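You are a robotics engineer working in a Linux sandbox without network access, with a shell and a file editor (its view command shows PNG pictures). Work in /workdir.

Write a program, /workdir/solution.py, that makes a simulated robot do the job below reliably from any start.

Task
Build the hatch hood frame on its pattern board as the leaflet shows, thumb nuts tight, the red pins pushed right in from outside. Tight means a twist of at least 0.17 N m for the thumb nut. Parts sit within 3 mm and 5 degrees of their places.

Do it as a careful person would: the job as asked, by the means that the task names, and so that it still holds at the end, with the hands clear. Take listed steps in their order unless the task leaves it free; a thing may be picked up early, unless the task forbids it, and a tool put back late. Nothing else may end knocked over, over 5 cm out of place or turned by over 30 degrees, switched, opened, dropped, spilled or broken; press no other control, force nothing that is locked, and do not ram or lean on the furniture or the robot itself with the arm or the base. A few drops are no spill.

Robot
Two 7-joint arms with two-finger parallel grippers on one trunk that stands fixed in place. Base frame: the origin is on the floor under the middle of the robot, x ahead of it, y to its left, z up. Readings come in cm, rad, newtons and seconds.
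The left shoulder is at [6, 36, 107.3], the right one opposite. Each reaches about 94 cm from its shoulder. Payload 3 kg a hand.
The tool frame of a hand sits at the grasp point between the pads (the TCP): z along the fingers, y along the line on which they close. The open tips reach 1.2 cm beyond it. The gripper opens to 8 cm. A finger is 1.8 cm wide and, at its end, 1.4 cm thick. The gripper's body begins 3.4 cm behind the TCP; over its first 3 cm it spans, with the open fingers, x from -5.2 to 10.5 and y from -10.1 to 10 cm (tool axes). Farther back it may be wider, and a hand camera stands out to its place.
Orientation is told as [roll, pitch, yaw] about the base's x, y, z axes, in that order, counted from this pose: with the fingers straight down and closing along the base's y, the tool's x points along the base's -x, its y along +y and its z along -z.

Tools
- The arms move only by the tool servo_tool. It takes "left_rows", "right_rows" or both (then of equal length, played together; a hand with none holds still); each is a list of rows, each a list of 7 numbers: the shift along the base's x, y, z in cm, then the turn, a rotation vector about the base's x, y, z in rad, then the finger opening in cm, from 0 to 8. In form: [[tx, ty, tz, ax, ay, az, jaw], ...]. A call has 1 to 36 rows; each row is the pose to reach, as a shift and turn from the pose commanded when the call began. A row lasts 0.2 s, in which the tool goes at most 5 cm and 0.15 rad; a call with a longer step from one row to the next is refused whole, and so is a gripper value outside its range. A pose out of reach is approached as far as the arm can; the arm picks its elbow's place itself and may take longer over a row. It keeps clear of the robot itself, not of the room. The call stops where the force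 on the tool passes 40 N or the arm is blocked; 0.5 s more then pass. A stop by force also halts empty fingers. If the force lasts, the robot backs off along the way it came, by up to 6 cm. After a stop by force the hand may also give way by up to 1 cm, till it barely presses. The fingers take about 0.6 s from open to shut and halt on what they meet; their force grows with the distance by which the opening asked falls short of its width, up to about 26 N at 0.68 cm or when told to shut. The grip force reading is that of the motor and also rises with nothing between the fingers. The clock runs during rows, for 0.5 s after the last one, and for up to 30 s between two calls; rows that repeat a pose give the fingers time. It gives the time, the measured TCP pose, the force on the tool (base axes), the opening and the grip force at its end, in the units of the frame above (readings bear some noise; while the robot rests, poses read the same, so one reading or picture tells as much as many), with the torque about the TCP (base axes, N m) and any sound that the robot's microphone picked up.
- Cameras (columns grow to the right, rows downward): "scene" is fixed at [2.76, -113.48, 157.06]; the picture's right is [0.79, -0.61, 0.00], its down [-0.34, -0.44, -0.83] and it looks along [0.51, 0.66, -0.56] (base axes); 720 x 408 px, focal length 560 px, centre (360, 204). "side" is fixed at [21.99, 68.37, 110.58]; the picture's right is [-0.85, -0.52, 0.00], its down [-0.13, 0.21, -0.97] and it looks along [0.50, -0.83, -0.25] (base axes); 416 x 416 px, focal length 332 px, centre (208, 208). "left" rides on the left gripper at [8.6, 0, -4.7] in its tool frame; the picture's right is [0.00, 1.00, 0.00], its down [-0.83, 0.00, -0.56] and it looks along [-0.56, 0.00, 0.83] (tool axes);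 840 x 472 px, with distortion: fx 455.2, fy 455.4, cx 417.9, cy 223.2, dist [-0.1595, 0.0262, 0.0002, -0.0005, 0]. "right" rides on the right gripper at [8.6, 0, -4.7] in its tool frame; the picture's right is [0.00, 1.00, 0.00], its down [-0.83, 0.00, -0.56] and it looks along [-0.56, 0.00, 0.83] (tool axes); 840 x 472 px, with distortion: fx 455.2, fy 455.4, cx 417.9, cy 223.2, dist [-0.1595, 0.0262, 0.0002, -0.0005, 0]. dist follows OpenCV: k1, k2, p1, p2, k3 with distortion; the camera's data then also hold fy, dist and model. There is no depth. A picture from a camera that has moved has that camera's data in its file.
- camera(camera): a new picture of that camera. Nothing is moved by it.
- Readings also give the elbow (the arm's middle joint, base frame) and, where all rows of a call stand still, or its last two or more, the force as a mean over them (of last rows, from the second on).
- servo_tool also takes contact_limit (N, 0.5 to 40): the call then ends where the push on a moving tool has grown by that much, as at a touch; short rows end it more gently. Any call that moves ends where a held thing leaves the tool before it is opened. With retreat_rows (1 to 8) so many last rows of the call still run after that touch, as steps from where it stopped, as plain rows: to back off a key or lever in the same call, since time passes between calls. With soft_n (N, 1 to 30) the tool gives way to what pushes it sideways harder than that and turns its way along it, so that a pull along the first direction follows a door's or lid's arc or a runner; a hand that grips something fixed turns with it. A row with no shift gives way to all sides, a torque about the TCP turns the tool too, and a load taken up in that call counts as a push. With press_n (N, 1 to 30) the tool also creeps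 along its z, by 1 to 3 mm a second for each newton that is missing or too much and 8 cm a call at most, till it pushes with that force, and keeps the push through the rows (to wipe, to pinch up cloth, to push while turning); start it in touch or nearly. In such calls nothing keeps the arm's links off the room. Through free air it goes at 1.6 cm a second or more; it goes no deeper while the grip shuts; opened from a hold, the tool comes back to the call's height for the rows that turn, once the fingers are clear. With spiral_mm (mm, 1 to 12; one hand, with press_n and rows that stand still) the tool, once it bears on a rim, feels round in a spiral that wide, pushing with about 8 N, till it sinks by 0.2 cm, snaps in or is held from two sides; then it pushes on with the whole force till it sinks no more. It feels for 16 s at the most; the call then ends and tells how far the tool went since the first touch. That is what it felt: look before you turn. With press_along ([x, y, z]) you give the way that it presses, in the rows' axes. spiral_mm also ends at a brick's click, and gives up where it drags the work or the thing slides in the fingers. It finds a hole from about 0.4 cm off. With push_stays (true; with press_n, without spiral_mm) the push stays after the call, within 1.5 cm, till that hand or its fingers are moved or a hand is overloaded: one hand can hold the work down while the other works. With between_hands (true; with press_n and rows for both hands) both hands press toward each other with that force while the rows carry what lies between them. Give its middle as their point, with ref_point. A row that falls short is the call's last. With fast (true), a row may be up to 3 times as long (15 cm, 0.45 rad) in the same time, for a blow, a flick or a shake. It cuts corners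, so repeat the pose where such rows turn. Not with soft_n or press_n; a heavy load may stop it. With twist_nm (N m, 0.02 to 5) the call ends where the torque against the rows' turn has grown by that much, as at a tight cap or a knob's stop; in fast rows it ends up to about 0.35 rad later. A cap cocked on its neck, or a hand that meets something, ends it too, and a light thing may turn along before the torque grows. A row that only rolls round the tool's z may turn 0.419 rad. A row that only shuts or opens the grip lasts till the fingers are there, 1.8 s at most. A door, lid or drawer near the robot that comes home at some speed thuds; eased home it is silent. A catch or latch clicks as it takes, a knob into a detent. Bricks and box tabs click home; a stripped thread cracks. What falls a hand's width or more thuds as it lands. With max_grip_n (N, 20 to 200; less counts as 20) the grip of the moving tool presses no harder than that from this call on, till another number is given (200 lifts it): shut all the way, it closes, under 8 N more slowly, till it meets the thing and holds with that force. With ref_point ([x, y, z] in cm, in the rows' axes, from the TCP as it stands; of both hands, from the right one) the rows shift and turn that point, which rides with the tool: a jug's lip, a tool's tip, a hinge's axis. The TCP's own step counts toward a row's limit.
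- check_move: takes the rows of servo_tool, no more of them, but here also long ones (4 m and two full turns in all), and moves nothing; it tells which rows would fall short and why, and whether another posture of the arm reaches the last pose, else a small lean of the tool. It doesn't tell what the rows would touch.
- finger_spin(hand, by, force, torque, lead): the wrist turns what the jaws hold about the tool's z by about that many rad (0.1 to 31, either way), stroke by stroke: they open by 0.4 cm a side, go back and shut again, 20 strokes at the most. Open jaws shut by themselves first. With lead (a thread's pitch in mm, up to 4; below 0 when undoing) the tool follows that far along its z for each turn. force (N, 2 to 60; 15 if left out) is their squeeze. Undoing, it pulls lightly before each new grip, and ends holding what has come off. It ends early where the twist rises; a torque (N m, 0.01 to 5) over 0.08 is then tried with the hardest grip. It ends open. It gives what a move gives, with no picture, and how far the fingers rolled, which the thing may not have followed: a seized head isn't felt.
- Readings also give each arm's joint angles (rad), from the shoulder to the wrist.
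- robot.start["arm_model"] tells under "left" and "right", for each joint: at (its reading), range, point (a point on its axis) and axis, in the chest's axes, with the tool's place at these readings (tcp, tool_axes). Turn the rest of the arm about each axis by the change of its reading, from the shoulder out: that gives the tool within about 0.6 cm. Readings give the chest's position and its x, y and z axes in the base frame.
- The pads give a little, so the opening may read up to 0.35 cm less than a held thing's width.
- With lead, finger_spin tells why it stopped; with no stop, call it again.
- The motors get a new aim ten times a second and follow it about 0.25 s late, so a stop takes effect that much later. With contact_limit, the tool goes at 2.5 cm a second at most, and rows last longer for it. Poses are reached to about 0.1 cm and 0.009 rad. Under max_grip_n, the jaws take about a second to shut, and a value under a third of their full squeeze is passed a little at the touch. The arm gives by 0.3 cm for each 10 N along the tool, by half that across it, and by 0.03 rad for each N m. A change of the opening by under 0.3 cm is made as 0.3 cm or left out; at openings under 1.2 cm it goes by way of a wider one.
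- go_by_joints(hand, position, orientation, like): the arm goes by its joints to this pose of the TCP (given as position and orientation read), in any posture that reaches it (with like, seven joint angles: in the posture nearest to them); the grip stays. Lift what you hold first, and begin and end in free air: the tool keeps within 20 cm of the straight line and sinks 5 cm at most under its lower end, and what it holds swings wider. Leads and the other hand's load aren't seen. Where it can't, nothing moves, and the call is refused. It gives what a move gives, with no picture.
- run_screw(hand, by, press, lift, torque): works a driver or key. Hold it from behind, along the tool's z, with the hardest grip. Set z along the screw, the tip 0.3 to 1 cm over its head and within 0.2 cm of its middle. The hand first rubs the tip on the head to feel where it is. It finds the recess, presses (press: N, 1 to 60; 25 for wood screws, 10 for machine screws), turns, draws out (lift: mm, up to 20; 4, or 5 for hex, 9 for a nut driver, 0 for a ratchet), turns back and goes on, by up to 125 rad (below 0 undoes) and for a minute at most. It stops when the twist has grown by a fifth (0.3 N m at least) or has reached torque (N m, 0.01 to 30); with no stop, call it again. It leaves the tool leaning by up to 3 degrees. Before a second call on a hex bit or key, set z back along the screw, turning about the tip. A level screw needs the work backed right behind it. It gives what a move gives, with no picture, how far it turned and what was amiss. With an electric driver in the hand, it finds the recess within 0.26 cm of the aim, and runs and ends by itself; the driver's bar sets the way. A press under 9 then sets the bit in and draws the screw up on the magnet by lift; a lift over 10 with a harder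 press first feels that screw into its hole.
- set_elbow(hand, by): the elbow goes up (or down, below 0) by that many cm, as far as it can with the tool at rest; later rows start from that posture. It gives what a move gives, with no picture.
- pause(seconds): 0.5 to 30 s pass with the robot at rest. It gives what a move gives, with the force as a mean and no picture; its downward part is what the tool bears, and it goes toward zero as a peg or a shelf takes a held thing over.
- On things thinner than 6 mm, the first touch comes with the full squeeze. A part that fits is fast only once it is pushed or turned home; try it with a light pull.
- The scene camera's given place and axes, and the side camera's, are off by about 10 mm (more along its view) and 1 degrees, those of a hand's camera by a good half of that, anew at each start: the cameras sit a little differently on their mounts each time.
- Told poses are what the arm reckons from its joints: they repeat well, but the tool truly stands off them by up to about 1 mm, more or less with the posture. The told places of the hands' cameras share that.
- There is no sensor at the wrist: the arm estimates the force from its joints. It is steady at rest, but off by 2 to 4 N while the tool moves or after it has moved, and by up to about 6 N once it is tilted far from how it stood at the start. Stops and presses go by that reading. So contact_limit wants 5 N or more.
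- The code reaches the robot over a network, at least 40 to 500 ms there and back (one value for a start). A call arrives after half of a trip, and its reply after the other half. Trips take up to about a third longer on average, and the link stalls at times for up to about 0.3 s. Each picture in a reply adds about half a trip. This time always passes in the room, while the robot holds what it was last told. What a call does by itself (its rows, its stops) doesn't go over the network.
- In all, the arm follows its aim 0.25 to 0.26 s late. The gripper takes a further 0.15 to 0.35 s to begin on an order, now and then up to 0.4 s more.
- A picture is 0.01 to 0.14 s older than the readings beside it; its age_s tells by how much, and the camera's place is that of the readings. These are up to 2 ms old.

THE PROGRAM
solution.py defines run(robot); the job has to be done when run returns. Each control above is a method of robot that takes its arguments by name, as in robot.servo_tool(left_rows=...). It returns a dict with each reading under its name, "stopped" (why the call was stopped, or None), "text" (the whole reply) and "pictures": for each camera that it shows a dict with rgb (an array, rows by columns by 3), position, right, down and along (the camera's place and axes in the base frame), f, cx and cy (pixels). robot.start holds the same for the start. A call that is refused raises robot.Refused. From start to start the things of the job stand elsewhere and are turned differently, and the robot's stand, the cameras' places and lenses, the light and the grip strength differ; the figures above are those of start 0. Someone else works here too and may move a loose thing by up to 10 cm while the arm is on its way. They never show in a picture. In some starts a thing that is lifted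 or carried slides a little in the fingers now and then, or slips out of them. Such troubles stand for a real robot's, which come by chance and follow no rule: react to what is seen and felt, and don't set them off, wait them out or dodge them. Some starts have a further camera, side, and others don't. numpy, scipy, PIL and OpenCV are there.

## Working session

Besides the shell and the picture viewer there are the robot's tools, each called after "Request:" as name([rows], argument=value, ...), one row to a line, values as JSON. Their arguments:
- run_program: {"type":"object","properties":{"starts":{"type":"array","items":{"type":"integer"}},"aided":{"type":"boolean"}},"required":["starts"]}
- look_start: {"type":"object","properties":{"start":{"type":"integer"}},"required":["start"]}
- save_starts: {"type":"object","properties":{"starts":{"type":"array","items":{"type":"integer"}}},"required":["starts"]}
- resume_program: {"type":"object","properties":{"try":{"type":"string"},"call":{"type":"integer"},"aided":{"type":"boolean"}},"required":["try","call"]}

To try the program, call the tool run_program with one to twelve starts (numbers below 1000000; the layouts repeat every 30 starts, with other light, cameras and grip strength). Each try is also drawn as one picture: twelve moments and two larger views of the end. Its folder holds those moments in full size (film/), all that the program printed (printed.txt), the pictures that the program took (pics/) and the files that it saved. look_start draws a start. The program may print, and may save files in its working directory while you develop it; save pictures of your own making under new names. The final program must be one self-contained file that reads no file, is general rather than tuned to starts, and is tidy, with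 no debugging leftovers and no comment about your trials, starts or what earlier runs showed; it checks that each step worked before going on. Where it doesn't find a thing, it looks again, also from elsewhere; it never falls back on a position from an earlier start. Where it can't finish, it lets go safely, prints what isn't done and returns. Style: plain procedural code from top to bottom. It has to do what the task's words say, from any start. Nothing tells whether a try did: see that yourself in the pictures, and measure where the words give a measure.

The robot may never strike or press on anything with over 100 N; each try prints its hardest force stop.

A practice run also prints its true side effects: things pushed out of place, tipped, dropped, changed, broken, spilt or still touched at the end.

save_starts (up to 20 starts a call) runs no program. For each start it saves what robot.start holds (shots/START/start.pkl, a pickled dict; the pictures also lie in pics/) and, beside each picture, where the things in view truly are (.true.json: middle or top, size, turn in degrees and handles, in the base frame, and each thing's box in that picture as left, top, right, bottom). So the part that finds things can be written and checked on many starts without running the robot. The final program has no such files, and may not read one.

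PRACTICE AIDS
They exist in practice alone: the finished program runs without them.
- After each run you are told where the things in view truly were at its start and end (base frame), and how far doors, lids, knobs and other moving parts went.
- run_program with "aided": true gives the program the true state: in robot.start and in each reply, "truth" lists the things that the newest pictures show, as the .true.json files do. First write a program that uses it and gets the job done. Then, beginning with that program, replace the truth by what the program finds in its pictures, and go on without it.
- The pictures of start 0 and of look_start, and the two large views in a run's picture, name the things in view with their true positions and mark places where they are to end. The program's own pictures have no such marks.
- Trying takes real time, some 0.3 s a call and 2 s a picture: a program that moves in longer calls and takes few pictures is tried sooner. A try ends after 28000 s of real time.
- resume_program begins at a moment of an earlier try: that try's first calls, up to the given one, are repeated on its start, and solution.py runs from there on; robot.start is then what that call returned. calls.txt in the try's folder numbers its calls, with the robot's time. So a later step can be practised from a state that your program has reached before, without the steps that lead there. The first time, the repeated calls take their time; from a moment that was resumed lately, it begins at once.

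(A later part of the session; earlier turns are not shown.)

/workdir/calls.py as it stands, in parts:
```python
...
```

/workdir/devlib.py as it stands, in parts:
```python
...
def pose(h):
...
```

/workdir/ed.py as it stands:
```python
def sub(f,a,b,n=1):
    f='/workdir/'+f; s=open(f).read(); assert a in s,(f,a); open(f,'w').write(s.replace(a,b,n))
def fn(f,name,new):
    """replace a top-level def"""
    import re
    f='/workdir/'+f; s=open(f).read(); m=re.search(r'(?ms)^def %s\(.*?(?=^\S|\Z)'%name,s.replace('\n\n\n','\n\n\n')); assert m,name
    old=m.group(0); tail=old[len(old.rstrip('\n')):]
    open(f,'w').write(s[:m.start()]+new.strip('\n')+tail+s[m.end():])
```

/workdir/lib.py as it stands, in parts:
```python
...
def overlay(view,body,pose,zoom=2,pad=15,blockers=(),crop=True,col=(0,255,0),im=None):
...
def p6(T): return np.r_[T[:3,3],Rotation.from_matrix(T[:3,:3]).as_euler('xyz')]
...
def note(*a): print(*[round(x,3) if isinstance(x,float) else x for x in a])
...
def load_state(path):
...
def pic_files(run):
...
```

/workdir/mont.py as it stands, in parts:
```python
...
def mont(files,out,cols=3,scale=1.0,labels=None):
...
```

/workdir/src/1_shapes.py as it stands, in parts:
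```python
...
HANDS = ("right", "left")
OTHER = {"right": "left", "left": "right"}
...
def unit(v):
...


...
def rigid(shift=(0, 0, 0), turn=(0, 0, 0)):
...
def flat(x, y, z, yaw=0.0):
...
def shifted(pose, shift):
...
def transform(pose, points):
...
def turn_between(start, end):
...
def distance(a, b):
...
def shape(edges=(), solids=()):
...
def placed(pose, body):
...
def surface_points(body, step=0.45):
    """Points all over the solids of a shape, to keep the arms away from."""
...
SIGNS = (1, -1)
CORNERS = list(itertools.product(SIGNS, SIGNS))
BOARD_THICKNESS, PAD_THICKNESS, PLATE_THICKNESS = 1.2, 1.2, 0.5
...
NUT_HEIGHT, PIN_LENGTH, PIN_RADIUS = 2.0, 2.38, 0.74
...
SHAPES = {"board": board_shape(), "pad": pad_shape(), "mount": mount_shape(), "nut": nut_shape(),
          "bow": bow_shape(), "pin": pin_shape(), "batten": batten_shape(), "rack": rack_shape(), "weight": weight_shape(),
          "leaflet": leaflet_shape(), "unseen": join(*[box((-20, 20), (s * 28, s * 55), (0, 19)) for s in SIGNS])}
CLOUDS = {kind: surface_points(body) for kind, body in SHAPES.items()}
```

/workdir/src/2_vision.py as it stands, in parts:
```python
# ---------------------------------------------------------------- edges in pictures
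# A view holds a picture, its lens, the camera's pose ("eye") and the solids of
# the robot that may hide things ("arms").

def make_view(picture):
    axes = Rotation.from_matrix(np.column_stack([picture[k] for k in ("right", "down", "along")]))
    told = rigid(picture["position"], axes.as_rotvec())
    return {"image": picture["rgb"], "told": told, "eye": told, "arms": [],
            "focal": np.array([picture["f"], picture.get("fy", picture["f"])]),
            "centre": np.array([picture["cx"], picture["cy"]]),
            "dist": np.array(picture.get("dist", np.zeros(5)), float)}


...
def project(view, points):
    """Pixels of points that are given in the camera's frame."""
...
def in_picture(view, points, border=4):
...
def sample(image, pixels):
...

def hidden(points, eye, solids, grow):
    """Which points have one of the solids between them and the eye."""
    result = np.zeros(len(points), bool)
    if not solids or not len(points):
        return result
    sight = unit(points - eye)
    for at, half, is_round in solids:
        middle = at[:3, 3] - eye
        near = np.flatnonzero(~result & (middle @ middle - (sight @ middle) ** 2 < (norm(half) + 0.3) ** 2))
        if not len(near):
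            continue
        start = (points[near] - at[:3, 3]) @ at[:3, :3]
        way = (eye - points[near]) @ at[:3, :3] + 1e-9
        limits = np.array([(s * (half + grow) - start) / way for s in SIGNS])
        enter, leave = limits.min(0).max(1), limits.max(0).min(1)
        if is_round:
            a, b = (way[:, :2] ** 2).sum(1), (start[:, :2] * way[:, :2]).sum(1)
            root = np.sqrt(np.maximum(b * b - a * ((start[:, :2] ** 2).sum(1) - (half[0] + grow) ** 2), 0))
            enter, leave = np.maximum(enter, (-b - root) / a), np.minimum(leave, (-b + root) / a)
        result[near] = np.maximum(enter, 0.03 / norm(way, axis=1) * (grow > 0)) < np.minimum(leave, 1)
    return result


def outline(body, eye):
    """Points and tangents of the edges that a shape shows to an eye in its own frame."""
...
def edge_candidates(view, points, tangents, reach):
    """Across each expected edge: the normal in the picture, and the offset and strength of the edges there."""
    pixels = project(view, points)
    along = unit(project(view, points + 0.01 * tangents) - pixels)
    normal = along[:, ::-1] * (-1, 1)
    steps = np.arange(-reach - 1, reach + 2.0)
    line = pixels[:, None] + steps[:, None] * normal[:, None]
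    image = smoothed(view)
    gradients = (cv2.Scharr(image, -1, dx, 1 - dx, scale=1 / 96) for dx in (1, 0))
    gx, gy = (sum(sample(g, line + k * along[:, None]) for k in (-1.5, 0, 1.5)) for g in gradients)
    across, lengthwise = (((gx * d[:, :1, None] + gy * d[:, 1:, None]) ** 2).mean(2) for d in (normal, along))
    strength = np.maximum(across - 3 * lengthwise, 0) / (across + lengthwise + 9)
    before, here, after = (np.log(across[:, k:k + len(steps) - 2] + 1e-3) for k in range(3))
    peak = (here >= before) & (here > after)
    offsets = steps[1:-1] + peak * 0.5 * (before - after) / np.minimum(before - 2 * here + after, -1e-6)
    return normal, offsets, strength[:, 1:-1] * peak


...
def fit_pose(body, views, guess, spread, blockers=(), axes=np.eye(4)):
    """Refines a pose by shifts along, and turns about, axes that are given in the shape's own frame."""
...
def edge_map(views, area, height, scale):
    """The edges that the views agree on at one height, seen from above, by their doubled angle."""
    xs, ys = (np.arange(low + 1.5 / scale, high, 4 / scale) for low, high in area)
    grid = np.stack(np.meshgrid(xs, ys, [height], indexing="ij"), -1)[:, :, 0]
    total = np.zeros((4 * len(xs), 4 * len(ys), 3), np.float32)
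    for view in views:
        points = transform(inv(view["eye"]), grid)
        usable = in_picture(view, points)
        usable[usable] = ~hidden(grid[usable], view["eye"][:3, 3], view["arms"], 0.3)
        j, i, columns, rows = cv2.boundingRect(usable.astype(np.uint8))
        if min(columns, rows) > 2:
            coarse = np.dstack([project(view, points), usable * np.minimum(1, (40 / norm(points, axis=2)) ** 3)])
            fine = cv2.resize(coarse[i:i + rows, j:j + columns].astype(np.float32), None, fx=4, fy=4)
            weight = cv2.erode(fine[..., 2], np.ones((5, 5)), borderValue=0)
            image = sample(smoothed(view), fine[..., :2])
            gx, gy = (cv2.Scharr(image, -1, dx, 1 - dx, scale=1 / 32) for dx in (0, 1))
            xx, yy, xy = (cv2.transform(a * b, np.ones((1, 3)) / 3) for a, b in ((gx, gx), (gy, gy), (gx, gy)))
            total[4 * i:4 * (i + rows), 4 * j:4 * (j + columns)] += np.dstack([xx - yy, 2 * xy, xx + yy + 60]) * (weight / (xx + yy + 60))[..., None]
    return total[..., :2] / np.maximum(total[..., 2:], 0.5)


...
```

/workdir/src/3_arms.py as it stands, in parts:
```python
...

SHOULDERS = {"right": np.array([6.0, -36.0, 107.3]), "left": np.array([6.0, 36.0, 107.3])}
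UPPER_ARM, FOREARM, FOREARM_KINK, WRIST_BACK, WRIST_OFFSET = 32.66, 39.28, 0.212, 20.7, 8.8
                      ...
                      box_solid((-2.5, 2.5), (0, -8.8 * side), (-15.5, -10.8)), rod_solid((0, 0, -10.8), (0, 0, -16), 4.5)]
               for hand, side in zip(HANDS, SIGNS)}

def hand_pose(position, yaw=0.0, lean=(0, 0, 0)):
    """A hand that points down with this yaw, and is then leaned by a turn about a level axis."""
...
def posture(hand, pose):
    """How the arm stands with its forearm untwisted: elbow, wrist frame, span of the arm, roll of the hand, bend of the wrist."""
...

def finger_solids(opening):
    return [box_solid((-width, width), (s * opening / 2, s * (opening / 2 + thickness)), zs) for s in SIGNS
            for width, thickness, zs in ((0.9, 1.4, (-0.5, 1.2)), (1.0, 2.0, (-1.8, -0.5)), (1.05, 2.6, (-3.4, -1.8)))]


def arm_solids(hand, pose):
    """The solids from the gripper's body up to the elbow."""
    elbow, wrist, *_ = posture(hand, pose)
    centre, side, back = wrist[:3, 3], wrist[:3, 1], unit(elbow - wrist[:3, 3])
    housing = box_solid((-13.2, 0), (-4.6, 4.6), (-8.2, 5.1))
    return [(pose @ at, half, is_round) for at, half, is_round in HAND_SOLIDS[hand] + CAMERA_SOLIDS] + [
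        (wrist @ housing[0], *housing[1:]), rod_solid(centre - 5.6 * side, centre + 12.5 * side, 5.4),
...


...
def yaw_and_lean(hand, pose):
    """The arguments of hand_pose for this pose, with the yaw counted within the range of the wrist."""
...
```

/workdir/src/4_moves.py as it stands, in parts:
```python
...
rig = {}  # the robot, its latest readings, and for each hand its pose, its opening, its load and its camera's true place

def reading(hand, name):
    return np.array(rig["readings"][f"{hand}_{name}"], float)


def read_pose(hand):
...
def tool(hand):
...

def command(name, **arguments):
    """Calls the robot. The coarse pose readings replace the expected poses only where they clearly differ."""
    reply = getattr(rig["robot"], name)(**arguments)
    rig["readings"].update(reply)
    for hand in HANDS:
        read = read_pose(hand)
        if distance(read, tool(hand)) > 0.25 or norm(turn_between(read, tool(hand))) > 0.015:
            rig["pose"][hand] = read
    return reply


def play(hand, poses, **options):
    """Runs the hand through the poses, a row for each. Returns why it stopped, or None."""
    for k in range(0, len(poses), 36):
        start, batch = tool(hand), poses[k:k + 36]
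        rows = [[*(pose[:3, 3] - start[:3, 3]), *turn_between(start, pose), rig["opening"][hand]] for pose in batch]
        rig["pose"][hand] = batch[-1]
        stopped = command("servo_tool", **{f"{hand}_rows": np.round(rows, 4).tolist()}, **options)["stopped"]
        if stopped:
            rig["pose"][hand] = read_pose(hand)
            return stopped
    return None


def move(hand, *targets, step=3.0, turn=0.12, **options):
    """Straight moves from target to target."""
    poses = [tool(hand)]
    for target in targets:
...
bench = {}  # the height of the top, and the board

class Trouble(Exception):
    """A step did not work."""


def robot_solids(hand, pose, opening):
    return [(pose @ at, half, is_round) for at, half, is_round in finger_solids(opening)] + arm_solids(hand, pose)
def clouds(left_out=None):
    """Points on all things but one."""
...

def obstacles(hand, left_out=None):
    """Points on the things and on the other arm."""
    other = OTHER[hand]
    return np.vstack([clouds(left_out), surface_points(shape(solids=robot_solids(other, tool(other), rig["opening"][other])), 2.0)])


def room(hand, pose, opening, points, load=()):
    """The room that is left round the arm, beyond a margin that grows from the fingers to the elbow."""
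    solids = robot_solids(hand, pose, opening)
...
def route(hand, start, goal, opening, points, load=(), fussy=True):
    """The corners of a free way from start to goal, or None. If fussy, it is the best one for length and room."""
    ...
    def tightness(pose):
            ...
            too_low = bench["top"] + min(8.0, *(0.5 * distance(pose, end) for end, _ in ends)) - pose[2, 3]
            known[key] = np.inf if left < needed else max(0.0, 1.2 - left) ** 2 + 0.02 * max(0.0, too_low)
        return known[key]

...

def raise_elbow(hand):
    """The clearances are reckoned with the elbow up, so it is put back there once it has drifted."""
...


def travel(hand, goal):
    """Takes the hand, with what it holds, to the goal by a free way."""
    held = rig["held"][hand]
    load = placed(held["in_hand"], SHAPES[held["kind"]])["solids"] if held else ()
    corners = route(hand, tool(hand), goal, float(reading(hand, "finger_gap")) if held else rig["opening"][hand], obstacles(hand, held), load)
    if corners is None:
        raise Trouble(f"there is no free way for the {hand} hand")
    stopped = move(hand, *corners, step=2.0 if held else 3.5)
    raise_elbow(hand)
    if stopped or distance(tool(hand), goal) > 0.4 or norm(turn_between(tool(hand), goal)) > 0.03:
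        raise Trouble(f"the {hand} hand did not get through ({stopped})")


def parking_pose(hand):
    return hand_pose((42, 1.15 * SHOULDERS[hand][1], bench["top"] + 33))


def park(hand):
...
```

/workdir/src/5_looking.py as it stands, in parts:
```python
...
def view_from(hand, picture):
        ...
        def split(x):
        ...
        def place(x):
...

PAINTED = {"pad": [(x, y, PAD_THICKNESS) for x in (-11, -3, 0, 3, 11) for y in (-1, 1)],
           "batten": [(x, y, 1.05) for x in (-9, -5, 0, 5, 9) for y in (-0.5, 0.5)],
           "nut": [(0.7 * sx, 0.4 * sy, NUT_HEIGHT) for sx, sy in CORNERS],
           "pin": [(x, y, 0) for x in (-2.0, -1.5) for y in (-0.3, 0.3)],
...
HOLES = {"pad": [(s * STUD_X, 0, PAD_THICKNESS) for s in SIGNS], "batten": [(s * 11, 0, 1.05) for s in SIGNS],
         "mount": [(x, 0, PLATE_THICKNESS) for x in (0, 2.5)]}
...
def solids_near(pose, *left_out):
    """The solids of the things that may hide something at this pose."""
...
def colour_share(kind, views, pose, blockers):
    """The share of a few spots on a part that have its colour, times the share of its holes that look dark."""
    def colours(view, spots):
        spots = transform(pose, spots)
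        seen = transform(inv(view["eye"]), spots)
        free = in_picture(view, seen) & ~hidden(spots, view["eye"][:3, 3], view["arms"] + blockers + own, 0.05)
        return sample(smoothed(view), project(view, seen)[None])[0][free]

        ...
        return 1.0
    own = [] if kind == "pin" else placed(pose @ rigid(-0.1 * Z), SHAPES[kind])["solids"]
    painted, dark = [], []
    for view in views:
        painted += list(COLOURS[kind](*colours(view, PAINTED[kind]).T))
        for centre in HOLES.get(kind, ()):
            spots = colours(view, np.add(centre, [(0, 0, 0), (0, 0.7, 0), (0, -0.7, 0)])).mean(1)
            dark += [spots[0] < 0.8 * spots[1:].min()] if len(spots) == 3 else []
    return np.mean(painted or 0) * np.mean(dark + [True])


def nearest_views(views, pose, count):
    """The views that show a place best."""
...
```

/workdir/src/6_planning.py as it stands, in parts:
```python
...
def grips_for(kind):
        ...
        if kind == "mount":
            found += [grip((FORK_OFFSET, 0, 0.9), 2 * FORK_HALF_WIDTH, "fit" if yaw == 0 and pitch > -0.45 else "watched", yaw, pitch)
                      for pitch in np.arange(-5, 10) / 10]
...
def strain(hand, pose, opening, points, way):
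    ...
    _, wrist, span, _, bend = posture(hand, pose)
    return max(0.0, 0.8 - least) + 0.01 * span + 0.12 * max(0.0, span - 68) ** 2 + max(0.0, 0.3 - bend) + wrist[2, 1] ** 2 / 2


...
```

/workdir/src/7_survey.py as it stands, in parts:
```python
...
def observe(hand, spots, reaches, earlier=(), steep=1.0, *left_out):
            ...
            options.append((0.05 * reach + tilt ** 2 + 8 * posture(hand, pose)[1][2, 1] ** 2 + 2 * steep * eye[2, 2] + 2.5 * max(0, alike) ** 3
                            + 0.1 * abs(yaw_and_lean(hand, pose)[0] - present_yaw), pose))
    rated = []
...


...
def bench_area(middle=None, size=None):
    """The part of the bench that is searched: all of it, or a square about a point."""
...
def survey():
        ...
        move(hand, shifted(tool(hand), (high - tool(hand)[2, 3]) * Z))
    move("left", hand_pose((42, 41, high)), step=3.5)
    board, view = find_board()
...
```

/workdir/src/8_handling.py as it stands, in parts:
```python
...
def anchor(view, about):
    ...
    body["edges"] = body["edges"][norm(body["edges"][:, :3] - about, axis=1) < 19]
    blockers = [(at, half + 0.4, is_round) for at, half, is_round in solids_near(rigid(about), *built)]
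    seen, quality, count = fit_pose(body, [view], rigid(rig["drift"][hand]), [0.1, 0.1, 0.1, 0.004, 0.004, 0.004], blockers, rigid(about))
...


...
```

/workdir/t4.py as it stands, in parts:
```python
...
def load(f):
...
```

```bash
cd /workdir && export OMP_NUM_THREADS=1; awk '$1+0>=644 && $1+0<=760' runs/016_start12/notes.txt | grep -vE "feel|anchor|STATE|changed by|align" | cut -c1-190 | head -32; python calls.py 016_start12 649 654 | sed 's/q \[.*//' | cut -c1-170; python - <<'E'
import pickle
L=pickle.load(open('runs/016_start12/log.pkl','rb'))
print([(i,L[i][2]['left_finger_gap']) for i in range(649,654)])
E
python - <<'E'
from lib import *
F=pic_files('016_start12'); mont([cv2.resize(cv2.imread(F[p-1]),None,fx=.62,fy=.62) for p in (84,85,86,87,95,96,97,98,99)],'tmp/m.png',3,1.0,[84,85,86,87,95,96,97,98,99])
E
```

```text
 646   1242 p84 measure bow 0.654 210 [0.079 0.161 0.022 0.    0.    0.001] near 0.65 far 0.65 colour 1.00
 649   1246 p84 shut 2.16 24.0 [ 0.4 -1.2  2.4]
 650   1246 p84 !! servo_tool stopped in row 4 (left hand): the held thing left the tool; the commanded pose is now the measured one []
 650   1248 p84 TROUBLE the bow did not come up
 650   1248 p84 truth [74.0, 32.1, 83.6]/0.0 [74.0, 24.9, 83.6]/0.0
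 658   1263 p86 found bow 0.53 [73.905 32.014 75.209  0.     0.     1.57 ]
 658   1263 p86 found bow 0.405 [74.062 32.001 74.009  0.     0.    -1.57 ]
 658   1263 p86 =====plan bow 1 0 left watched [ 0.     0.    15.    -3.142  0.    -1.571] from [74.083 24.773 74.809  1.569] to [57.386  2.891 74.009  0.     0.     3.141] True
 660   1273 p87 measure bow 0.553 197 [ 0.089 -0.065 -0.019  0.     0.     0.001] near 0.55 far 0.55 colour 1.00
 663   1278 p87 shut 2.16 24.2 [-0.5  1.3  3.3]
 669   1289 p88 measure bow 0.507 197 [ 0.084  0.111  0.058  0.     0.    -0.005] near 0.51 far 0.50 colour 1.00
 669   1289 p88 =====plan bow 1 0 right watched [ 0.     2.75  15.    -2.742  0.     1.571] from [57.302  2.78  74.009  3.136] to [ 86.883 -11.148  76.909   0.      0.      3.141] False
 673   1300 p89 measure bow 0.46 317 [ 0.    -0.181  0.052  0.     0.    -0.002] near 0.46 far 0.46 colour 1.00
 676   1305 p89 shut 2.16 24.0 [1.6 0.9 0.5]
 682   1317 p91 measure bow 0.521 1049 [ 0.049  0.229  0.033  0.    -0.009 -0.002] near 0.52 far 0.52 colour 1.00
 684   1319 p92 measure bow 0.543 605 [-0.029  0.01  -0.002 -0.001  0.001  0.003] near 0.54 far 0.54 colour 1.00
 686   1320 p93 measure bow 0.526 606 [-0.058 -0.069  0.013 -0.004  0.002  0.002] near 0.53 far 0.53 colour 1.00
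 688   1322 p94 measure bow 0.529 609 [ 0.016  0.012 -0.048 -0.     0.    -0.006] near 0.53 far 0.53 colour 1.00
 690   1323 p95 measure bow 0.539 613 [-0.016  0.058 -0.043  0.004  0.001  0.001] near 0.54 far 0.54 colour 1.00
 691   1326 p95 pushed -0.0
 698   1336 p98 measure bow 0.602 1220 [-0.009 -0.099  0.18  -0.005  0.001  0.002] near 0.60 far 0.60 colour 1.00
 698   1336 p98 built bow True [-0.025 -0.042 -0.03 ] [-0.002  0.002 -0.003]
 698   1336 p98 truth [73.9, 32.1, 83.6]/0.0 [86.8, -11.0, 85.7]/90.0
 698   1336 p98 =====plan bow -1 0 left watched [ 0.     0.    15.    -3.142  0.    -1.571] from [74.062 32.001 74.009 -1.57 ] to [ 64.912 -11.149  76.909   0.      0.      3.135] False
 700   1341 p99 measure bow 0.375 199 [ 0.059 -0.287  0.021  0.     0.    -0.004] near 0.37 far 0.38 colour 1.00
 703   1351 p99 shut 2.4 23.8 [-0.1  8.   2. ]
 709   1365 p100 TROUBLE the right hand did not get through (None)
 709   1365 p100 truth [64.2, -11.4, 91.4]/-90.0 [86.8, -11.0, 85.7]/90.0
 719   1392 p102 found bow 0.169 [75.484 33.695 75.209  0.     0.    -1.54 ]
 719   1392 p102 found bow 0.156 [77.354 31.731 74.009  0.     0.    -1.538]
 719   1392 p102 found bow 0.136 [61.286 34.645 75.209  0.     0.    -1.542]
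 719   1392 p102 found bow 0.123 [74.603 36.378 74.009  0.     0.    -1.437]
649 1246.5 servo_tool left (3, array([0., 0., 0., 0., 0., 0., 0.])) {} pos [73.94, 32.08, 89.87] F [0.4, -1.2, 2.4] 
650 1247.8 servo_tool left (4, array([ 0. ,  0. ,  2.3, -0. ,  0. ,  0. ,  0. ])) {} pos [73.9, 32.05, 92.15] F [0.4, 1.8, 1.0] 
651 1249.0 servo_tool left (2, array([ 0.03,  0.  , -0.02,  0.  ,  0.  , -0.  ,  0.  ])) {} pos [73.9, 32.05, 92.15] F [0.1, 1.9, 1.2] 
652 1250.0 servo_tool left (7, array([ 0. ,  0. , -2.5,  0. ,  0. ,  0. ,  0. ])) {'contact_limit': 8} pos [73.89, 32.08, 92.08] F [-0.4, 1.1, 0.5] 
653 1251.8 servo_tool left (3, array([0.  , 0.  , 0.  , 0.  , 0.  , 0.  , 3.38])) {} pos [73.89, 32.08, 92.07] F [-0.3, 1.0, 0.4] 
654 1253.4 servo_tool left (5, array([0.  , 0.  , 4.5 , 0.  , 0.  , 0.  , 3.38])) {} pos [73.88, 32.11, 96.59] F [-1.7, 1.4, 1.4] 
[(649, 2.16), (650, 0.58), (651, 0.58), (652, 0.58), (653, 3.38)]
```

View /workdir/tmp/m.png

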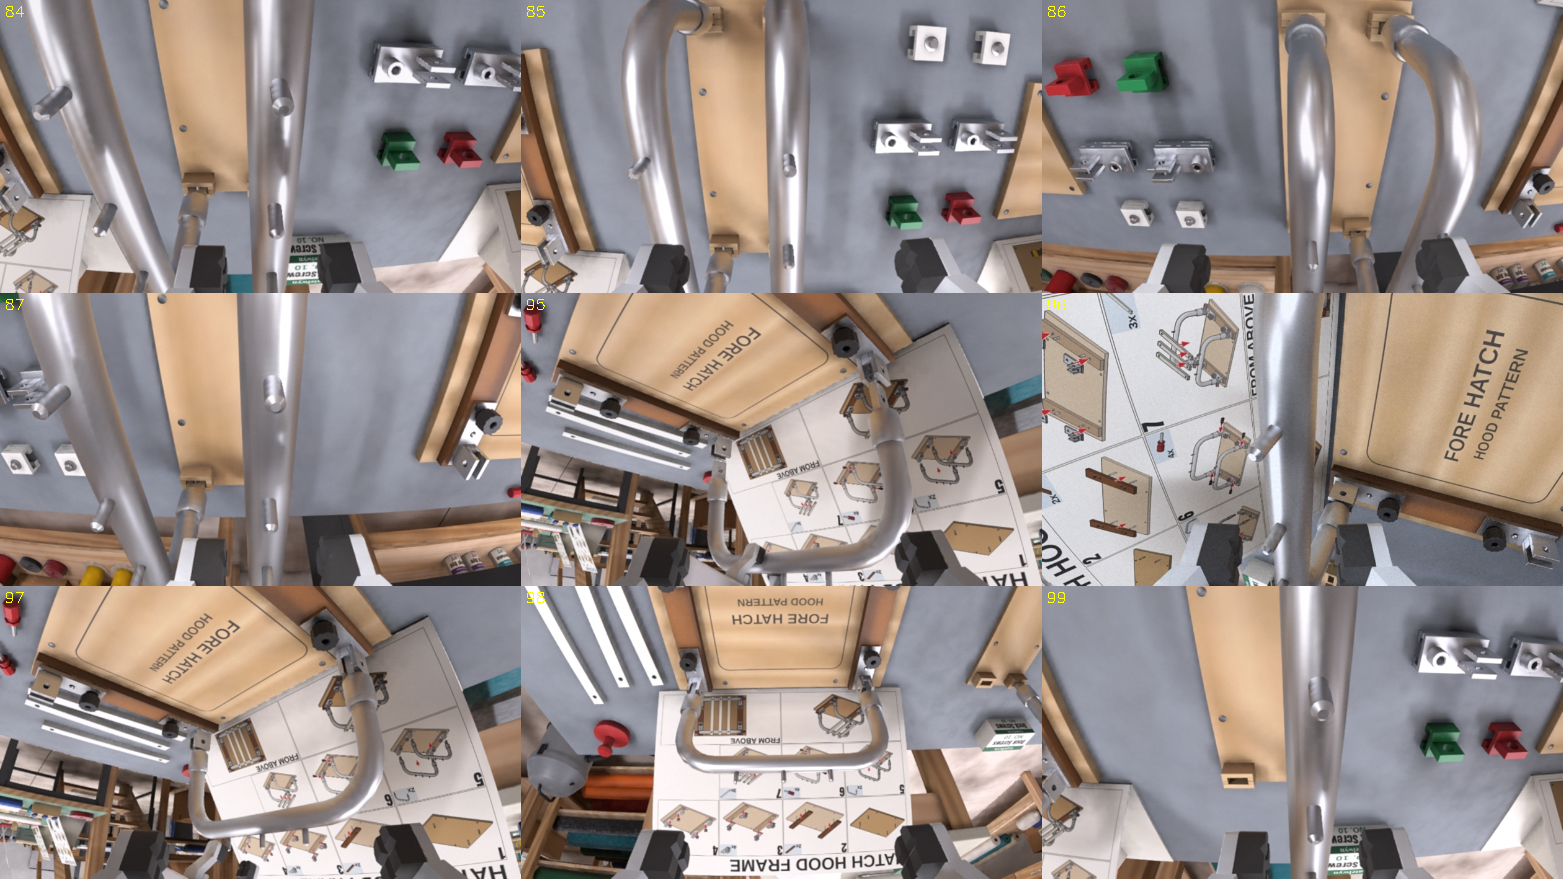

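```bash
cd /workdir && export OMP_NUM_THREADS=1 OPENBLAS_NUM_THREADS=1 && cp -r src tmp/src_016 && python - <<'E'
from ed import *
f='src/3_arms.py'
sub(f,'''centre, side, back = wrist[:3, 3], wrist[:3, 1], unit(elbow - wrist[:3, 3])''','''centre, side, back = wrist[:3, 3], MIRRORED[hand] * wrist[:3, 1], unit(elbow - wrist[:3, 3])''')
sub(f,'''SHOULDERS = {''','''MIRRORED = {"right": 1, "left": -1}
SHOULDERS = {''')
sub(f,"for hand, side in zip(HANDS, SIGNS)}","for hand, side in MIRRORED.items()}")
sub(f,'''def finger_solids(''','''def crampedness(hand, pose):
    """Grows to 1 as the upper arm comes upright, where its joints are apt to spin."""
    return np.clip((15 - norm((posture(hand, pose)[0] - SHOULDERS[hand])[:2])) / 6, 0, 1)


def grown(solids, by):
    return [(at, half + by, is_round) for at, half, is_round in solids]


def finger_solids(''')
f='src/4_moves.py'
sub(f,'''class Trouble(Exception):
    """A step did not work."""


''','')
sub(f,'''def reading(hand, name):''','''class Trouble(Exception):
    """A step did not work."""


def reading(hand, name):''')
fn(f,'command','''
def command(name, **arguments):
    try:
        reply = getattr(rig["robot"], name)(**arguments)
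    except rig["robot"].Refused as refusal:
        raise Trouble(f"the robot refused a move ({refusal})") from refusal
    rig["readings"].update(reply)
    return reply
''')
fn(f,'play','''
def play(hand, poses, **options):
    """Runs the hand through the poses, a row for each. Returns whether it was stopped.

    Rows count from the pose last commanded, which is the measured one only after a stop.
    """
    for k in range(0, len(poses), 36):
        start, batch = tool(hand), poses[k:k + 36]
        rows = [[*(pose[:3, 3] - start[:3, 3]), *turn_between(start, pose), rig["opening"][hand]] for pose in batch]
        reply = command("servo_tool", **{f"{hand}_rows": np.round(rows, 4).tolist()}, **options)
        if reply["stopped"] or "out of reach" in reply["text"]:
            rig["pose"][hand] = read_pose(hand)
            return True
        rig["pose"][hand] = batch[-1]
    return False
''')
fn(f,'obstacles','''
def obstacles(hand, left_out=None):
    """Points on the things, and well round the other arm, also where that will lower what it holds."""
    other = OTHER[hand]
    poses = [tool(other)] + [shifted(tool(other), -4 * Z)] * bool(rig["held"][other])
    arms = [surface_points(shape(solids=grown(robot_solids(other, pose, rig["opening"][other]), 4.0)), 2.5) for pose in poses]
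    return np.vstack([clouds(left_out), *arms])
''')
sub(f,'''max(0.0, 1.2 - left) ** 2 + 0.02 * max(0.0, too_low)''','''max(0.0, 1.2 - left) ** 2 + 0.02 * max(0.0, too_low) + 0.05 * crampedness(hand, pose)''')
fn(f,'raise_elbow','''
def follow_route(hand, goal):
    held = rig["held"][hand]
    load = placed(held["in_hand"], SHAPES[held["kind"]])["solids"] if held else ()
    opening = float(reading(hand, "finger_gap")) if held else rig["opening"][hand]
    corners = route(hand, tool(hand), goal, opening, obstacles(hand, held), load)
    if corners is None:
        raise Trouble(f"there is no free way for the {hand} hand")
    if move(hand, *corners, step=2.0 if held else 3.5) or distance(read_pose(hand), goal) > 1:
        raise Trouble(f"the {hand} hand was stopped on its way")
''')
fn(f,'travel','''
def travel(hand, goal):
    """Takes the hand, with what it holds, to the goal by a free way.

    The clearances are reckoned with the elbow up and the upper arm not spun round, so both are put right if they have drifted.
    """
    follow_route(hand, goal)
    if abs(reading(hand, "joint angles")[0]) > 1.7:
        follow_route(hand, hand_pose((48, 1.4 * SHOULDERS[hand][1], bench["top"] + 38)))
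        command("go_by_joints", hand=hand, like=[0, 0, 0, 2, 0, 1.1, 0],
                **{name: reading(hand, name).tolist() for name in ("position", "orientation")})
        rig["pose"][hand] = read_pose(hand)
        follow_route(hand, goal)
    if norm(reading(hand, "elbow") - posture(hand, goal)[0]) > 7:
        command("set_elbow", hand=hand, by=30)
''')
fn(f,'parking_pose','''
def parking_pose(hand):
    return hand_pose((60, 1.6 * SHOULDERS[hand][1], bench["top"] + 25))
''')
sub('src/6_planning.py','''max(0.0, 0.3 - bend) + wrist[2, 1] ** 2 / 2''','''max(0.0, 0.3 - bend) + wrist[2, 1] ** 2 / 2 + 0.3 * crampedness(hand, pose)''')
sub('src/6_planning.py','''"fit" if yaw == 0 and pitch > -0.45 else "watched", yaw, pitch)''','''"fit" if yaw == 0 and pitch > -0.45 else "shift", yaw, pitch)''')
sub('src/7_survey.py','''+ 0.1 * abs(yaw_and_lean(hand, pose)[0] - present_yaw), pose))''','''+ 0.1 * abs(yaw_and_lean(hand, pose)[0] - present_yaw) + 0.5 * crampedness(hand, pose), pose))''')
sub('src/7_survey.py','''move("left", hand_pose((42, 41, high)), step=3.5)''','''move("left", hand_pose((66, 12, high)), hand_pose((60, 58, high)), step=3.5)''')
sub('src/8_handling.py','''[(at, half + 0.4, is_round) for at, half, is_round in solids_near(rigid(about), *built)]''','''grown(solids_near(rigid(about), *built), 0.4)''')
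E
(python t8.py all 0 1 7 > tmp/a.txt 2>&1 & python t8.py all 3 9 14 > tmp/b.txt 2>&1; wait); cat tmp/a.txt tmp/b.txt
```

```text
0  | pad R ld R | mount rd FAIL[ 59.05  -52.862  -2.094] R R rs R | nut R R R R | bow Rw Lw | pin rs L R rs R rs R | batten R R R 43s
1  | pad R ld L | mount FAIL[ 62.51  -54.365  -0.087] R R rs R | nut L R L R | bow lw Rw Lw | pin rs L R rs R rs R | batten R R R 46s
7  | pad R ld L | mount rd FAIL[ 58.615 -55.982   0.105] R R rs R | nut L R L R | bow lw Rw Lw | pin rs L rs R rs R rs R | batten R R R 52s
3  | pad R ld R | mount FAIL[ 57.2   -50.7    -1.571] R R rs R | nut R R R R | bow Rw Lw | pin rs L R R rs R | batten R R rd R 37s
9  | pad R ld L | mount FAIL[ 66.568 -51.536   2.443] R rs R rd R | nut L R L R | bow lw Rw Lw | pin rs L rs R rs R rs R | batten R R rd R 51s
14  | pad R ld L | mount FAIL[ 56.194 -51.974  -0.471] R R R | nut L R L R | bow lw Rw Lw | pin rs L rs R rs R rs R | batten R R rs R 49s
```

```bash
cd /workdir && export OMP_NUM_THREADS=1 OPENBLAS_NUM_THREADS=1 && python - <<'E'
from ed import *
sub('src/6_planning.py','''"fit" if yaw == 0 and pitch > -0.45 else "shift", yaw, pitch)''','''"fit" if yaw == 0 and pitch > -0.45 else "watched", yaw, pitch)''')
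f='src/2_vision.py'
sub(f,'''"eye": told, "arms": [],''','''"eye": told, "arms": [], "open": None,''')
sub(f,'''# A view holds a picture, its lens, the camera's pose ("eye") and the solids of
# the robot that may hide things ("arms").''','''# A view holds a picture, its lens, the camera's pose ("eye"), the solids of the robot that may
# hide things ("arms"), and perhaps a mask of the pixels that are to be heeded ("open").''')
sub(f,'''def hidden(points''','''def heeded(view, pixels):
    return 1.0 if view["open"] is None else sample(view["open"], pixels)


def hidden(points''')
sub(f,'''/ (across + lengthwise + 9)
''','''/ (across + lengthwise + 9) * heeded(view, line)
''')
sub(f,'''np.ones((5, 5)), borderValue=0)
''','''np.ones((5, 5)), borderValue=0) * heeded(view, fine[..., :2])
''')
s=open('/workdir/'+f).read()
s+='''

def edge_volume(views, area, heights, scale):
    """For each of eight directions, from 0 to 4, how clear an edge the views show at or next to each height and place."""
    doubled = np.arange(8) * pi / 4
    layers = []
    for height in heights:
        strength = edge_map(views, area, height, scale) @ np.float32([np.cos(doubled), np.sin(doubled)])
        layers.append(cv2.dilate(np.clip(6 * strength, 0, 4).astype(np.uint8), np.ones((3, 3)))[::2, ::2])
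    return np.ascontiguousarray(np.transpose(layers, (3, 0, 1, 2)))


def search_tilted(body, views, area, levels, tilts, yaws, scale):
    """For each tilt, the likeliest poses of a shape whose lowest point lies between two levels, with their scores."""
    cell, rise, cloud = 2 / scale, 2.8 / scale, surface_points(body)
    middle = cloud.mean(0)
    rim = int(norm(cloud - middle, axis=1).max() / cell) + 2
    tallest = max(np.ptp(cloud @ tilt[2, :3]) for tilt in tilts)
    volume = edge_volume(views, area, np.arange(levels[0], levels[1] + tallest + 3 * rise, rise), scale)
    size = (int((levels[1] - levels[0]) / rise) + 1, *volume.shape[2:])
    volume = np.pad(volume, ((0, 0), (0, 0), (rim, rim), (rim, rim)))
    found = []
    for tilt in tilts:
        lying = shifted(tilt, -transform(tilt, middle) * (1, 1, 0) - transform(tilt, cloud)[:, 2].min() * Z)
        points, tangents = outline(body, 1000 * lying[2, :3])
        chosen = np.linspace(0, len(points) - 1, 60).astype(int)
        points, tangents = transform(lying, points[chosen]), tangents[chosen] @ lying[:3, :3].T
        peaks = []
        for yaw in yaws:
            cells = np.rint(transform(flat(0, 0, 0, yaw), points) / (cell, cell, rise)).astype(int) + (rim, rim, 0)
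            directions = np.rint((np.arctan2(tangents[:, 1], tangents[:, 0]) + yaw + pi / 2) * 8 / pi).astype(int) % 8
            score = np.zeros(size, np.uint8)
            for direction, (i, j, k) in zip(directions.tolist(), cells.clip(0).tolist()):
                score += volume[direction, k:k + size[0], i:i + size[1], j:j + size[2]]
            k, i, j = np.unravel_index(score.argmax(), size)
            peaks.append((score.max() / 240, flat(area[0][0] + i * cell, area[1][0] + j * cell, levels[0] + k * rise, yaw) @ lying))
        found += sorted(peaks, key=lambda peak: -peak[0])[:3]
    return sorted(found, key=lambda peak: -peak[0])
'''
open('/workdir/'+f,'w').write(s)
f='src/5_looking.py'
sub(f,'''"nut": [(0.7 * sx, 0.4 * sy, NUT_HEIGHT) for sx, sy in CORNERS],''','''"nut": [(0.6 * sx, 0.6 * sy, 1.5) for sx, sy in CORNERS],''')
sub(f,'''[(x, y, PAD_THICKNESS) for x in (-11, -3, 0, 3, 11) for y in (-1, 1)]''','''[(x, y, 0.8) for x in (-11, -3, 0, 3, 11) for y in (-1, 1)]''')
sub(f,'''[(x, y, 1.05) for x in (-9, -5, 0, 5, 9) for y in (-0.5, 0.5)]''','''[(x, y, 0.8) for x in (-9, -5, 0, 5, 9) for y in (-0.4, 0.4)]''')
sub(f,'''view["arms"] + blockers + own, 0.05)''','''view["arms"] + blockers, 0.05)''')
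sub(f,'''    own = [] if kind == "pin" else placed(pose @ rigid(-0.1 * Z), SHAPES[kind])["solids"]
''','')
sub(f,'''        for centre in HOLES.get(kind, ()):
            spots = colours(view, np.add(centre, [(0, 0, 0), (0, 0.7, 0), (0, -0.7, 0)])).mean(1)
''','''        for centre in HOLES.get(kind, ()) if pose[2, 2] > 0.9 else ():
            spots = colours(view, np.add(centre, [(0, 0, 0), (0, 0.7, 0), (0, -0.7, 0)]), own).mean(1)
''')
sub(f,'''    def colours(view, spots):''','''    def colours(view, spots, cover=()):''')
sub(f,'''view["arms"] + blockers, 0.05)''','''[*view["arms"], *blockers, *cover], 0.05)''')
sub(f,'''    painted, dark = [], []
''','''    painted, dark, own = [], [], placed(pose @ rigid(-0.1 * Z), SHAPES[kind])["solids"]
''')
s=open('/workdir/'+f).read()
s+='''

def tilts(rolls, pitches):
    return [rigid(turn=pitch * Y) @ rigid(turn=roll * X) for roll in rolls for pitch in pitches]


# How a part that has fallen may lie: its tilts, and the yaws that are tried with each.
TUMBLES = {"pad": (tilts((0, 0.3, -0.3, pi / 2, 2.95), np.arange(-6, 7) * 0.045), np.arange(0, 2 * pi, 0.04)),
           "batten": (tilts((0, 0.4, -0.4, pi / 2), np.arange(0, 1.1, 0.04)), np.arange(0, 2 * pi, 0.04)),
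           "mount": (tilts((0, 0.35, -0.35, 1.4, -1.4, 1.75, -1.75, pi), np.arange(-5, 6) * 0.12) + tilts([0], [1.65]), np.arange(0, 2 * pi, 0.12)),
           "nut": (tilts([0], (0, 0.3, 1.07, 1.3, 1.57, 2.85, pi)), np.arange(0, 2 * pi, 0.25)),
           "pin": (tilts([0], np.arange(-7, 8) * 0.2), np.arange(0, 2 * pi, 0.15)),
           "bow": (tilts(np.arange(-2, 3) * 0.08, (0, 0.1, 0.2, *np.arange(0.3, 1.9, 0.1))), np.arange(0, 2 * pi, 0.06))}


def without_known(view, part):
    """The view with the edges of all other things blanked, and with those things hiding what is behind them."""
    mask, others = np.ones(view["image"].shape[:2], np.float32), [thing for thing in things if thing is not part]
    for thing in others:
        to_camera = inv(view["eye"]) @ thing["pose"]
        points, tangents = outline(SHAPES[thing["kind"]], inv(to_camera)[:3, 3])
        ends = np.stack([transform(to_camera, points + s * 0.2 * tangents) for s in SIGNS], 1)
        cv2.polylines(mask, np.rint(project(view, ends[in_picture(view, ends, -20).all(1)])).astype(np.int32), False, 0, 6)
    solids = [solid for thing in others for solid in placed(thing["pose"], SHAPES[thing["kind"]])["solids"]]
    return {**view, "open": mask, "arms": view["arms"] + grown(solids, -0.35)}


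def middle_of(kind, pose):
    return transform(pose, CLOUDS[kind].mean(0))


def level_axes(pose, about):
    """Axes that lie along those of the base at this point, in the frame of the pose."""
    return inv(pose) @ rigid(about)


def tumbled_candidates(part, views, area):
    """Poses in which a fallen part may lie, each with its quality, the best first."""
    kind, views = part["kind"], [without_known(view, part) for view in views]
    levels = [(bench["top"], bench["top"] + 4.2)] + [(bench["top"] + 18.5, bench["top"] + 21)] * (kind == "batten")
    peaks = [peak for level in levels for peak in search_tilted(SHAPES[kind], views, area, level, *TUMBLES[kind], 4.5 if kind == "bow" else 7)]
    turn, tried, found = 0.5 / norm(CLOUDS[kind] - CLOUDS[kind].mean(0), axis=1).max(), [], []
    for score, pose in sorted(peaks, key=lambda peak: -peak[0])[:120]:
        points = transform(pose, CLOUDS[kind][::25])
        if len(found) < 10 and all(norm(points.mean(0) - other.mean(0)) > 0.7 or abs(points - other)[:, 2].max() > 0.7 for other in tried):
            tried.append(points)
            best = nearest_views(views, rigid(points.mean(0)), 4)
            if colour_share(kind, best, pose, []) > 0.1:
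                for spread in (0.25, 0.08):
                    pose, quality, seen = fit_pose(SHAPES[kind], best, pose, spread * np.array([1, 1, 1, 2 * turn, 2 * turn, 2 * turn]), (), level_axes(pose, points.mean(0)))
                note("  cand", score, quality, seen, colour_share(kind, best, pose, []), p6(pose))
                found.append((quality * colour_share(kind, best, pose, []) * min(1, seen / 100), pose))
    return sorted(found, key=lambda entry: -entry[0])
'''
open('/workdir/'+f,'w').write(s)
E
cat > t24.py <<'E'
from t12 import *
import time,sys
def views_range(run,pics):
    L=pickle.load(open(f'runs/{run}/log.pkl','rb')); V=[]; files=pic_files(run); R=dict(L[0][2]); k=0
    for name,kw,r in L:
        if isinstance(r,dict): R.update(r)
        if name=='camera':
            k+=1
            if k in pics:
                h=kw['camera']; p=dict(r['pictures'][h]); p['rgb']=np.array(Image.open(files[k-1]).convert('RGB'))
                rig['readings']=R; rig['pose']={x:read_pose(x) for x in HANDS}; v=view_from(h,p); v['tool']=tool(h); V.append(v)
    return V
def test(run,state,kind,pics,size=14):
    load_state(f'{run}/{state}')
    held=[p for p in rig['held'].values() if p]
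    part=held[0] if held else min((t for t in things if t['kind']==kind and not t['built']),key=lambda t:-t['pose'][2,3])
    if held: part['pose']=tool([h for h in HANDS if rig['held'][h]][0])@part['in_hand']
    V=views_range(run,pics); t=time.time(); print(run,kind,'last',p6(part['pose']))
    F=tumbled_candidates(part,V,bench_area(middle_of(kind,part['pose']),size+norm(CLOUDS[kind],axis=1).max()/2)); print('best',F[0][0],p6(F[0][1]),'%.1fs'%(time.time()-t))
    return [overlay(v,SHAPES[kind],F[0][1],1 if kind in('bow','pad','batten') else 3,30) for v in V[:2]]
if __name__=='__main__':
    ims=[]
    ims+=test('015_start5',sorted(glob.glob('runs/015_start5/t*.pkl'))[-1].split('/')[-1][:-4],'nut',[68,69,70,71])
    ims+=test('016_start1','t529','mount',[79,80,81,82])
    ims+=test('016_start12','t1247','bow',[85,86])
    mont(ims,'tmp/m.png',4)
E
ls runs/016_start1/t*.pkl runs/016_start12/t*.pkl runs/015_start5/t*.pkl; python t24.py
```

```text
runs/015_start5/t777.pkl
runs/016_start1/t291.pkl
runs/016_start1/t529.pkl
runs/016_start12/t1247.pkl
runs/016_start12/t1365.pkl
runs/016_start12/t144.pkl
015_start5 nut last [ 80.098 -22.339  80.1     0.      0.001   0.   ]
  cand 0.712 0.269 380 1.0 [ 76.104 -17.023  77.566  -2.975   0.156   2.316]
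  cand 0.683 0.297 384 1.0 [ 75.768 -17.368  77.327  -3.043  -0.038  -0.907]
  cand 0.612 0.111 433 0.357 [ 91.597 -24.75   76.613  -0.028   1.125   3.046]
  cand 0.612 0.103 418 0.077 [ 90.27  -20.719  76.159  -2.436   1.557   0.797]
  cand 0.608 0.148 452 0.25 [ 87.789 -19.959  77.815   0.6     1.47   -0.966]
  cand 0.6 0.407 444 0.938 [ 76.818 -17.998  75.937  -0.42    1.413   1.987]
  cand 0.592 0.077 451 0.333 [ 88.12  -21.757  76.552  -0.128   0.128  -1.71 ]
best 0.3819640767415808 [ 76.818 -17.998  75.937  -0.42    1.413   1.987] 2.5s
016_start1 mount last [ 69.918 -23.617  76.713  -0.015  -0.002  -3.109]
  cand 0.758 0.102 557 0.667 [ 81.696 -31.584  81.159  -3.125   0.004  -3.136]
  cand 0.738 0.193 471 1.0 [ 64.917 -23.667  79.124  -3.141  -0.004   0.015]
  cand 0.738 0.432 360 1.0 [ 70.342 -23.594  78.812   3.131   0.29   -3.095]
  cand 0.717 0.419 1399 1.0 [ 70.482 -23.595  78.336  -0.002   0.297  -3.101]
  cand 0.704 0.224 541 1.0 [ 65.076 -23.815  77.678  -3.122  -0.223   0.041]
  cand 0.704 0.096 543 0.857 [ 81.423 -31.65   81.368   3.137   0.053   3.132]
  cand 0.704 0.101 1170 0.8 [ 62.549 -22.814  83.199  -2.935   1.484  -3.075]
  cand 0.692 0.42 1395 1.0 [ 70.482 -23.597  78.336  -0.004   0.296  -3.102]
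  cand 0.688 0.179 1131 0.8 [ 62.857 -23.891  84.154   2.662   1.53    2.681]
  cand 0.683 0.419 1395 1.0 [ 70.482 -23.595  78.335  -0.004   0.296  -3.102]
best 0.43212707371561043 [ 70.342 -23.594  78.812   3.131   0.29   -3.095] 8.5s
016_start12 bow last [73.93  32.05  77.15  -0.002  0.     1.571]
  cand 0.846 0.578 513 1.0 [73.938 32.014 74.822  0.007 -0.    -1.572]
  cand 0.842 0.527 514 1.0 [74.017 32.008 74.863 -0.018  0.001  1.57 ]
  cand 0.808 0.578 512 1.0 [73.856 32.02  74.828 -0.002 -0.     1.57 ]
  cand 0.8 0.543 519 1.0 [73.863 32.018 74.818  0.011 -0.     1.57 ]
  cand 0.783 0.273 447 1.0 [74.153 31.674 76.759 -0.16  -0.026 -1.575]
  cand 0.779 0.274 488 1.0 [75.081 31.643 75.55   0.149  0.026  1.569]
  cand 0.771 0.369 515 1.0 [73.501 31.964 75.405 -0.08  -0.005 -1.573]
  cand 0.762 0.202 623 1.0 [76.121 30.837 76.537 -0.164  0.012  1.486]
  cand 0.762 0.222 460 1.0 [75.972 33.411 76.344 -0.065  0.09  -1.555]
  cand 0.762 0.332 466 1.0 [76.316 31.959 75.845  0.162 -0.    -1.573]
best 0.5782186054623207 [73.938 32.014 74.822  0.007 -0.    -1.572] 6.5s
```

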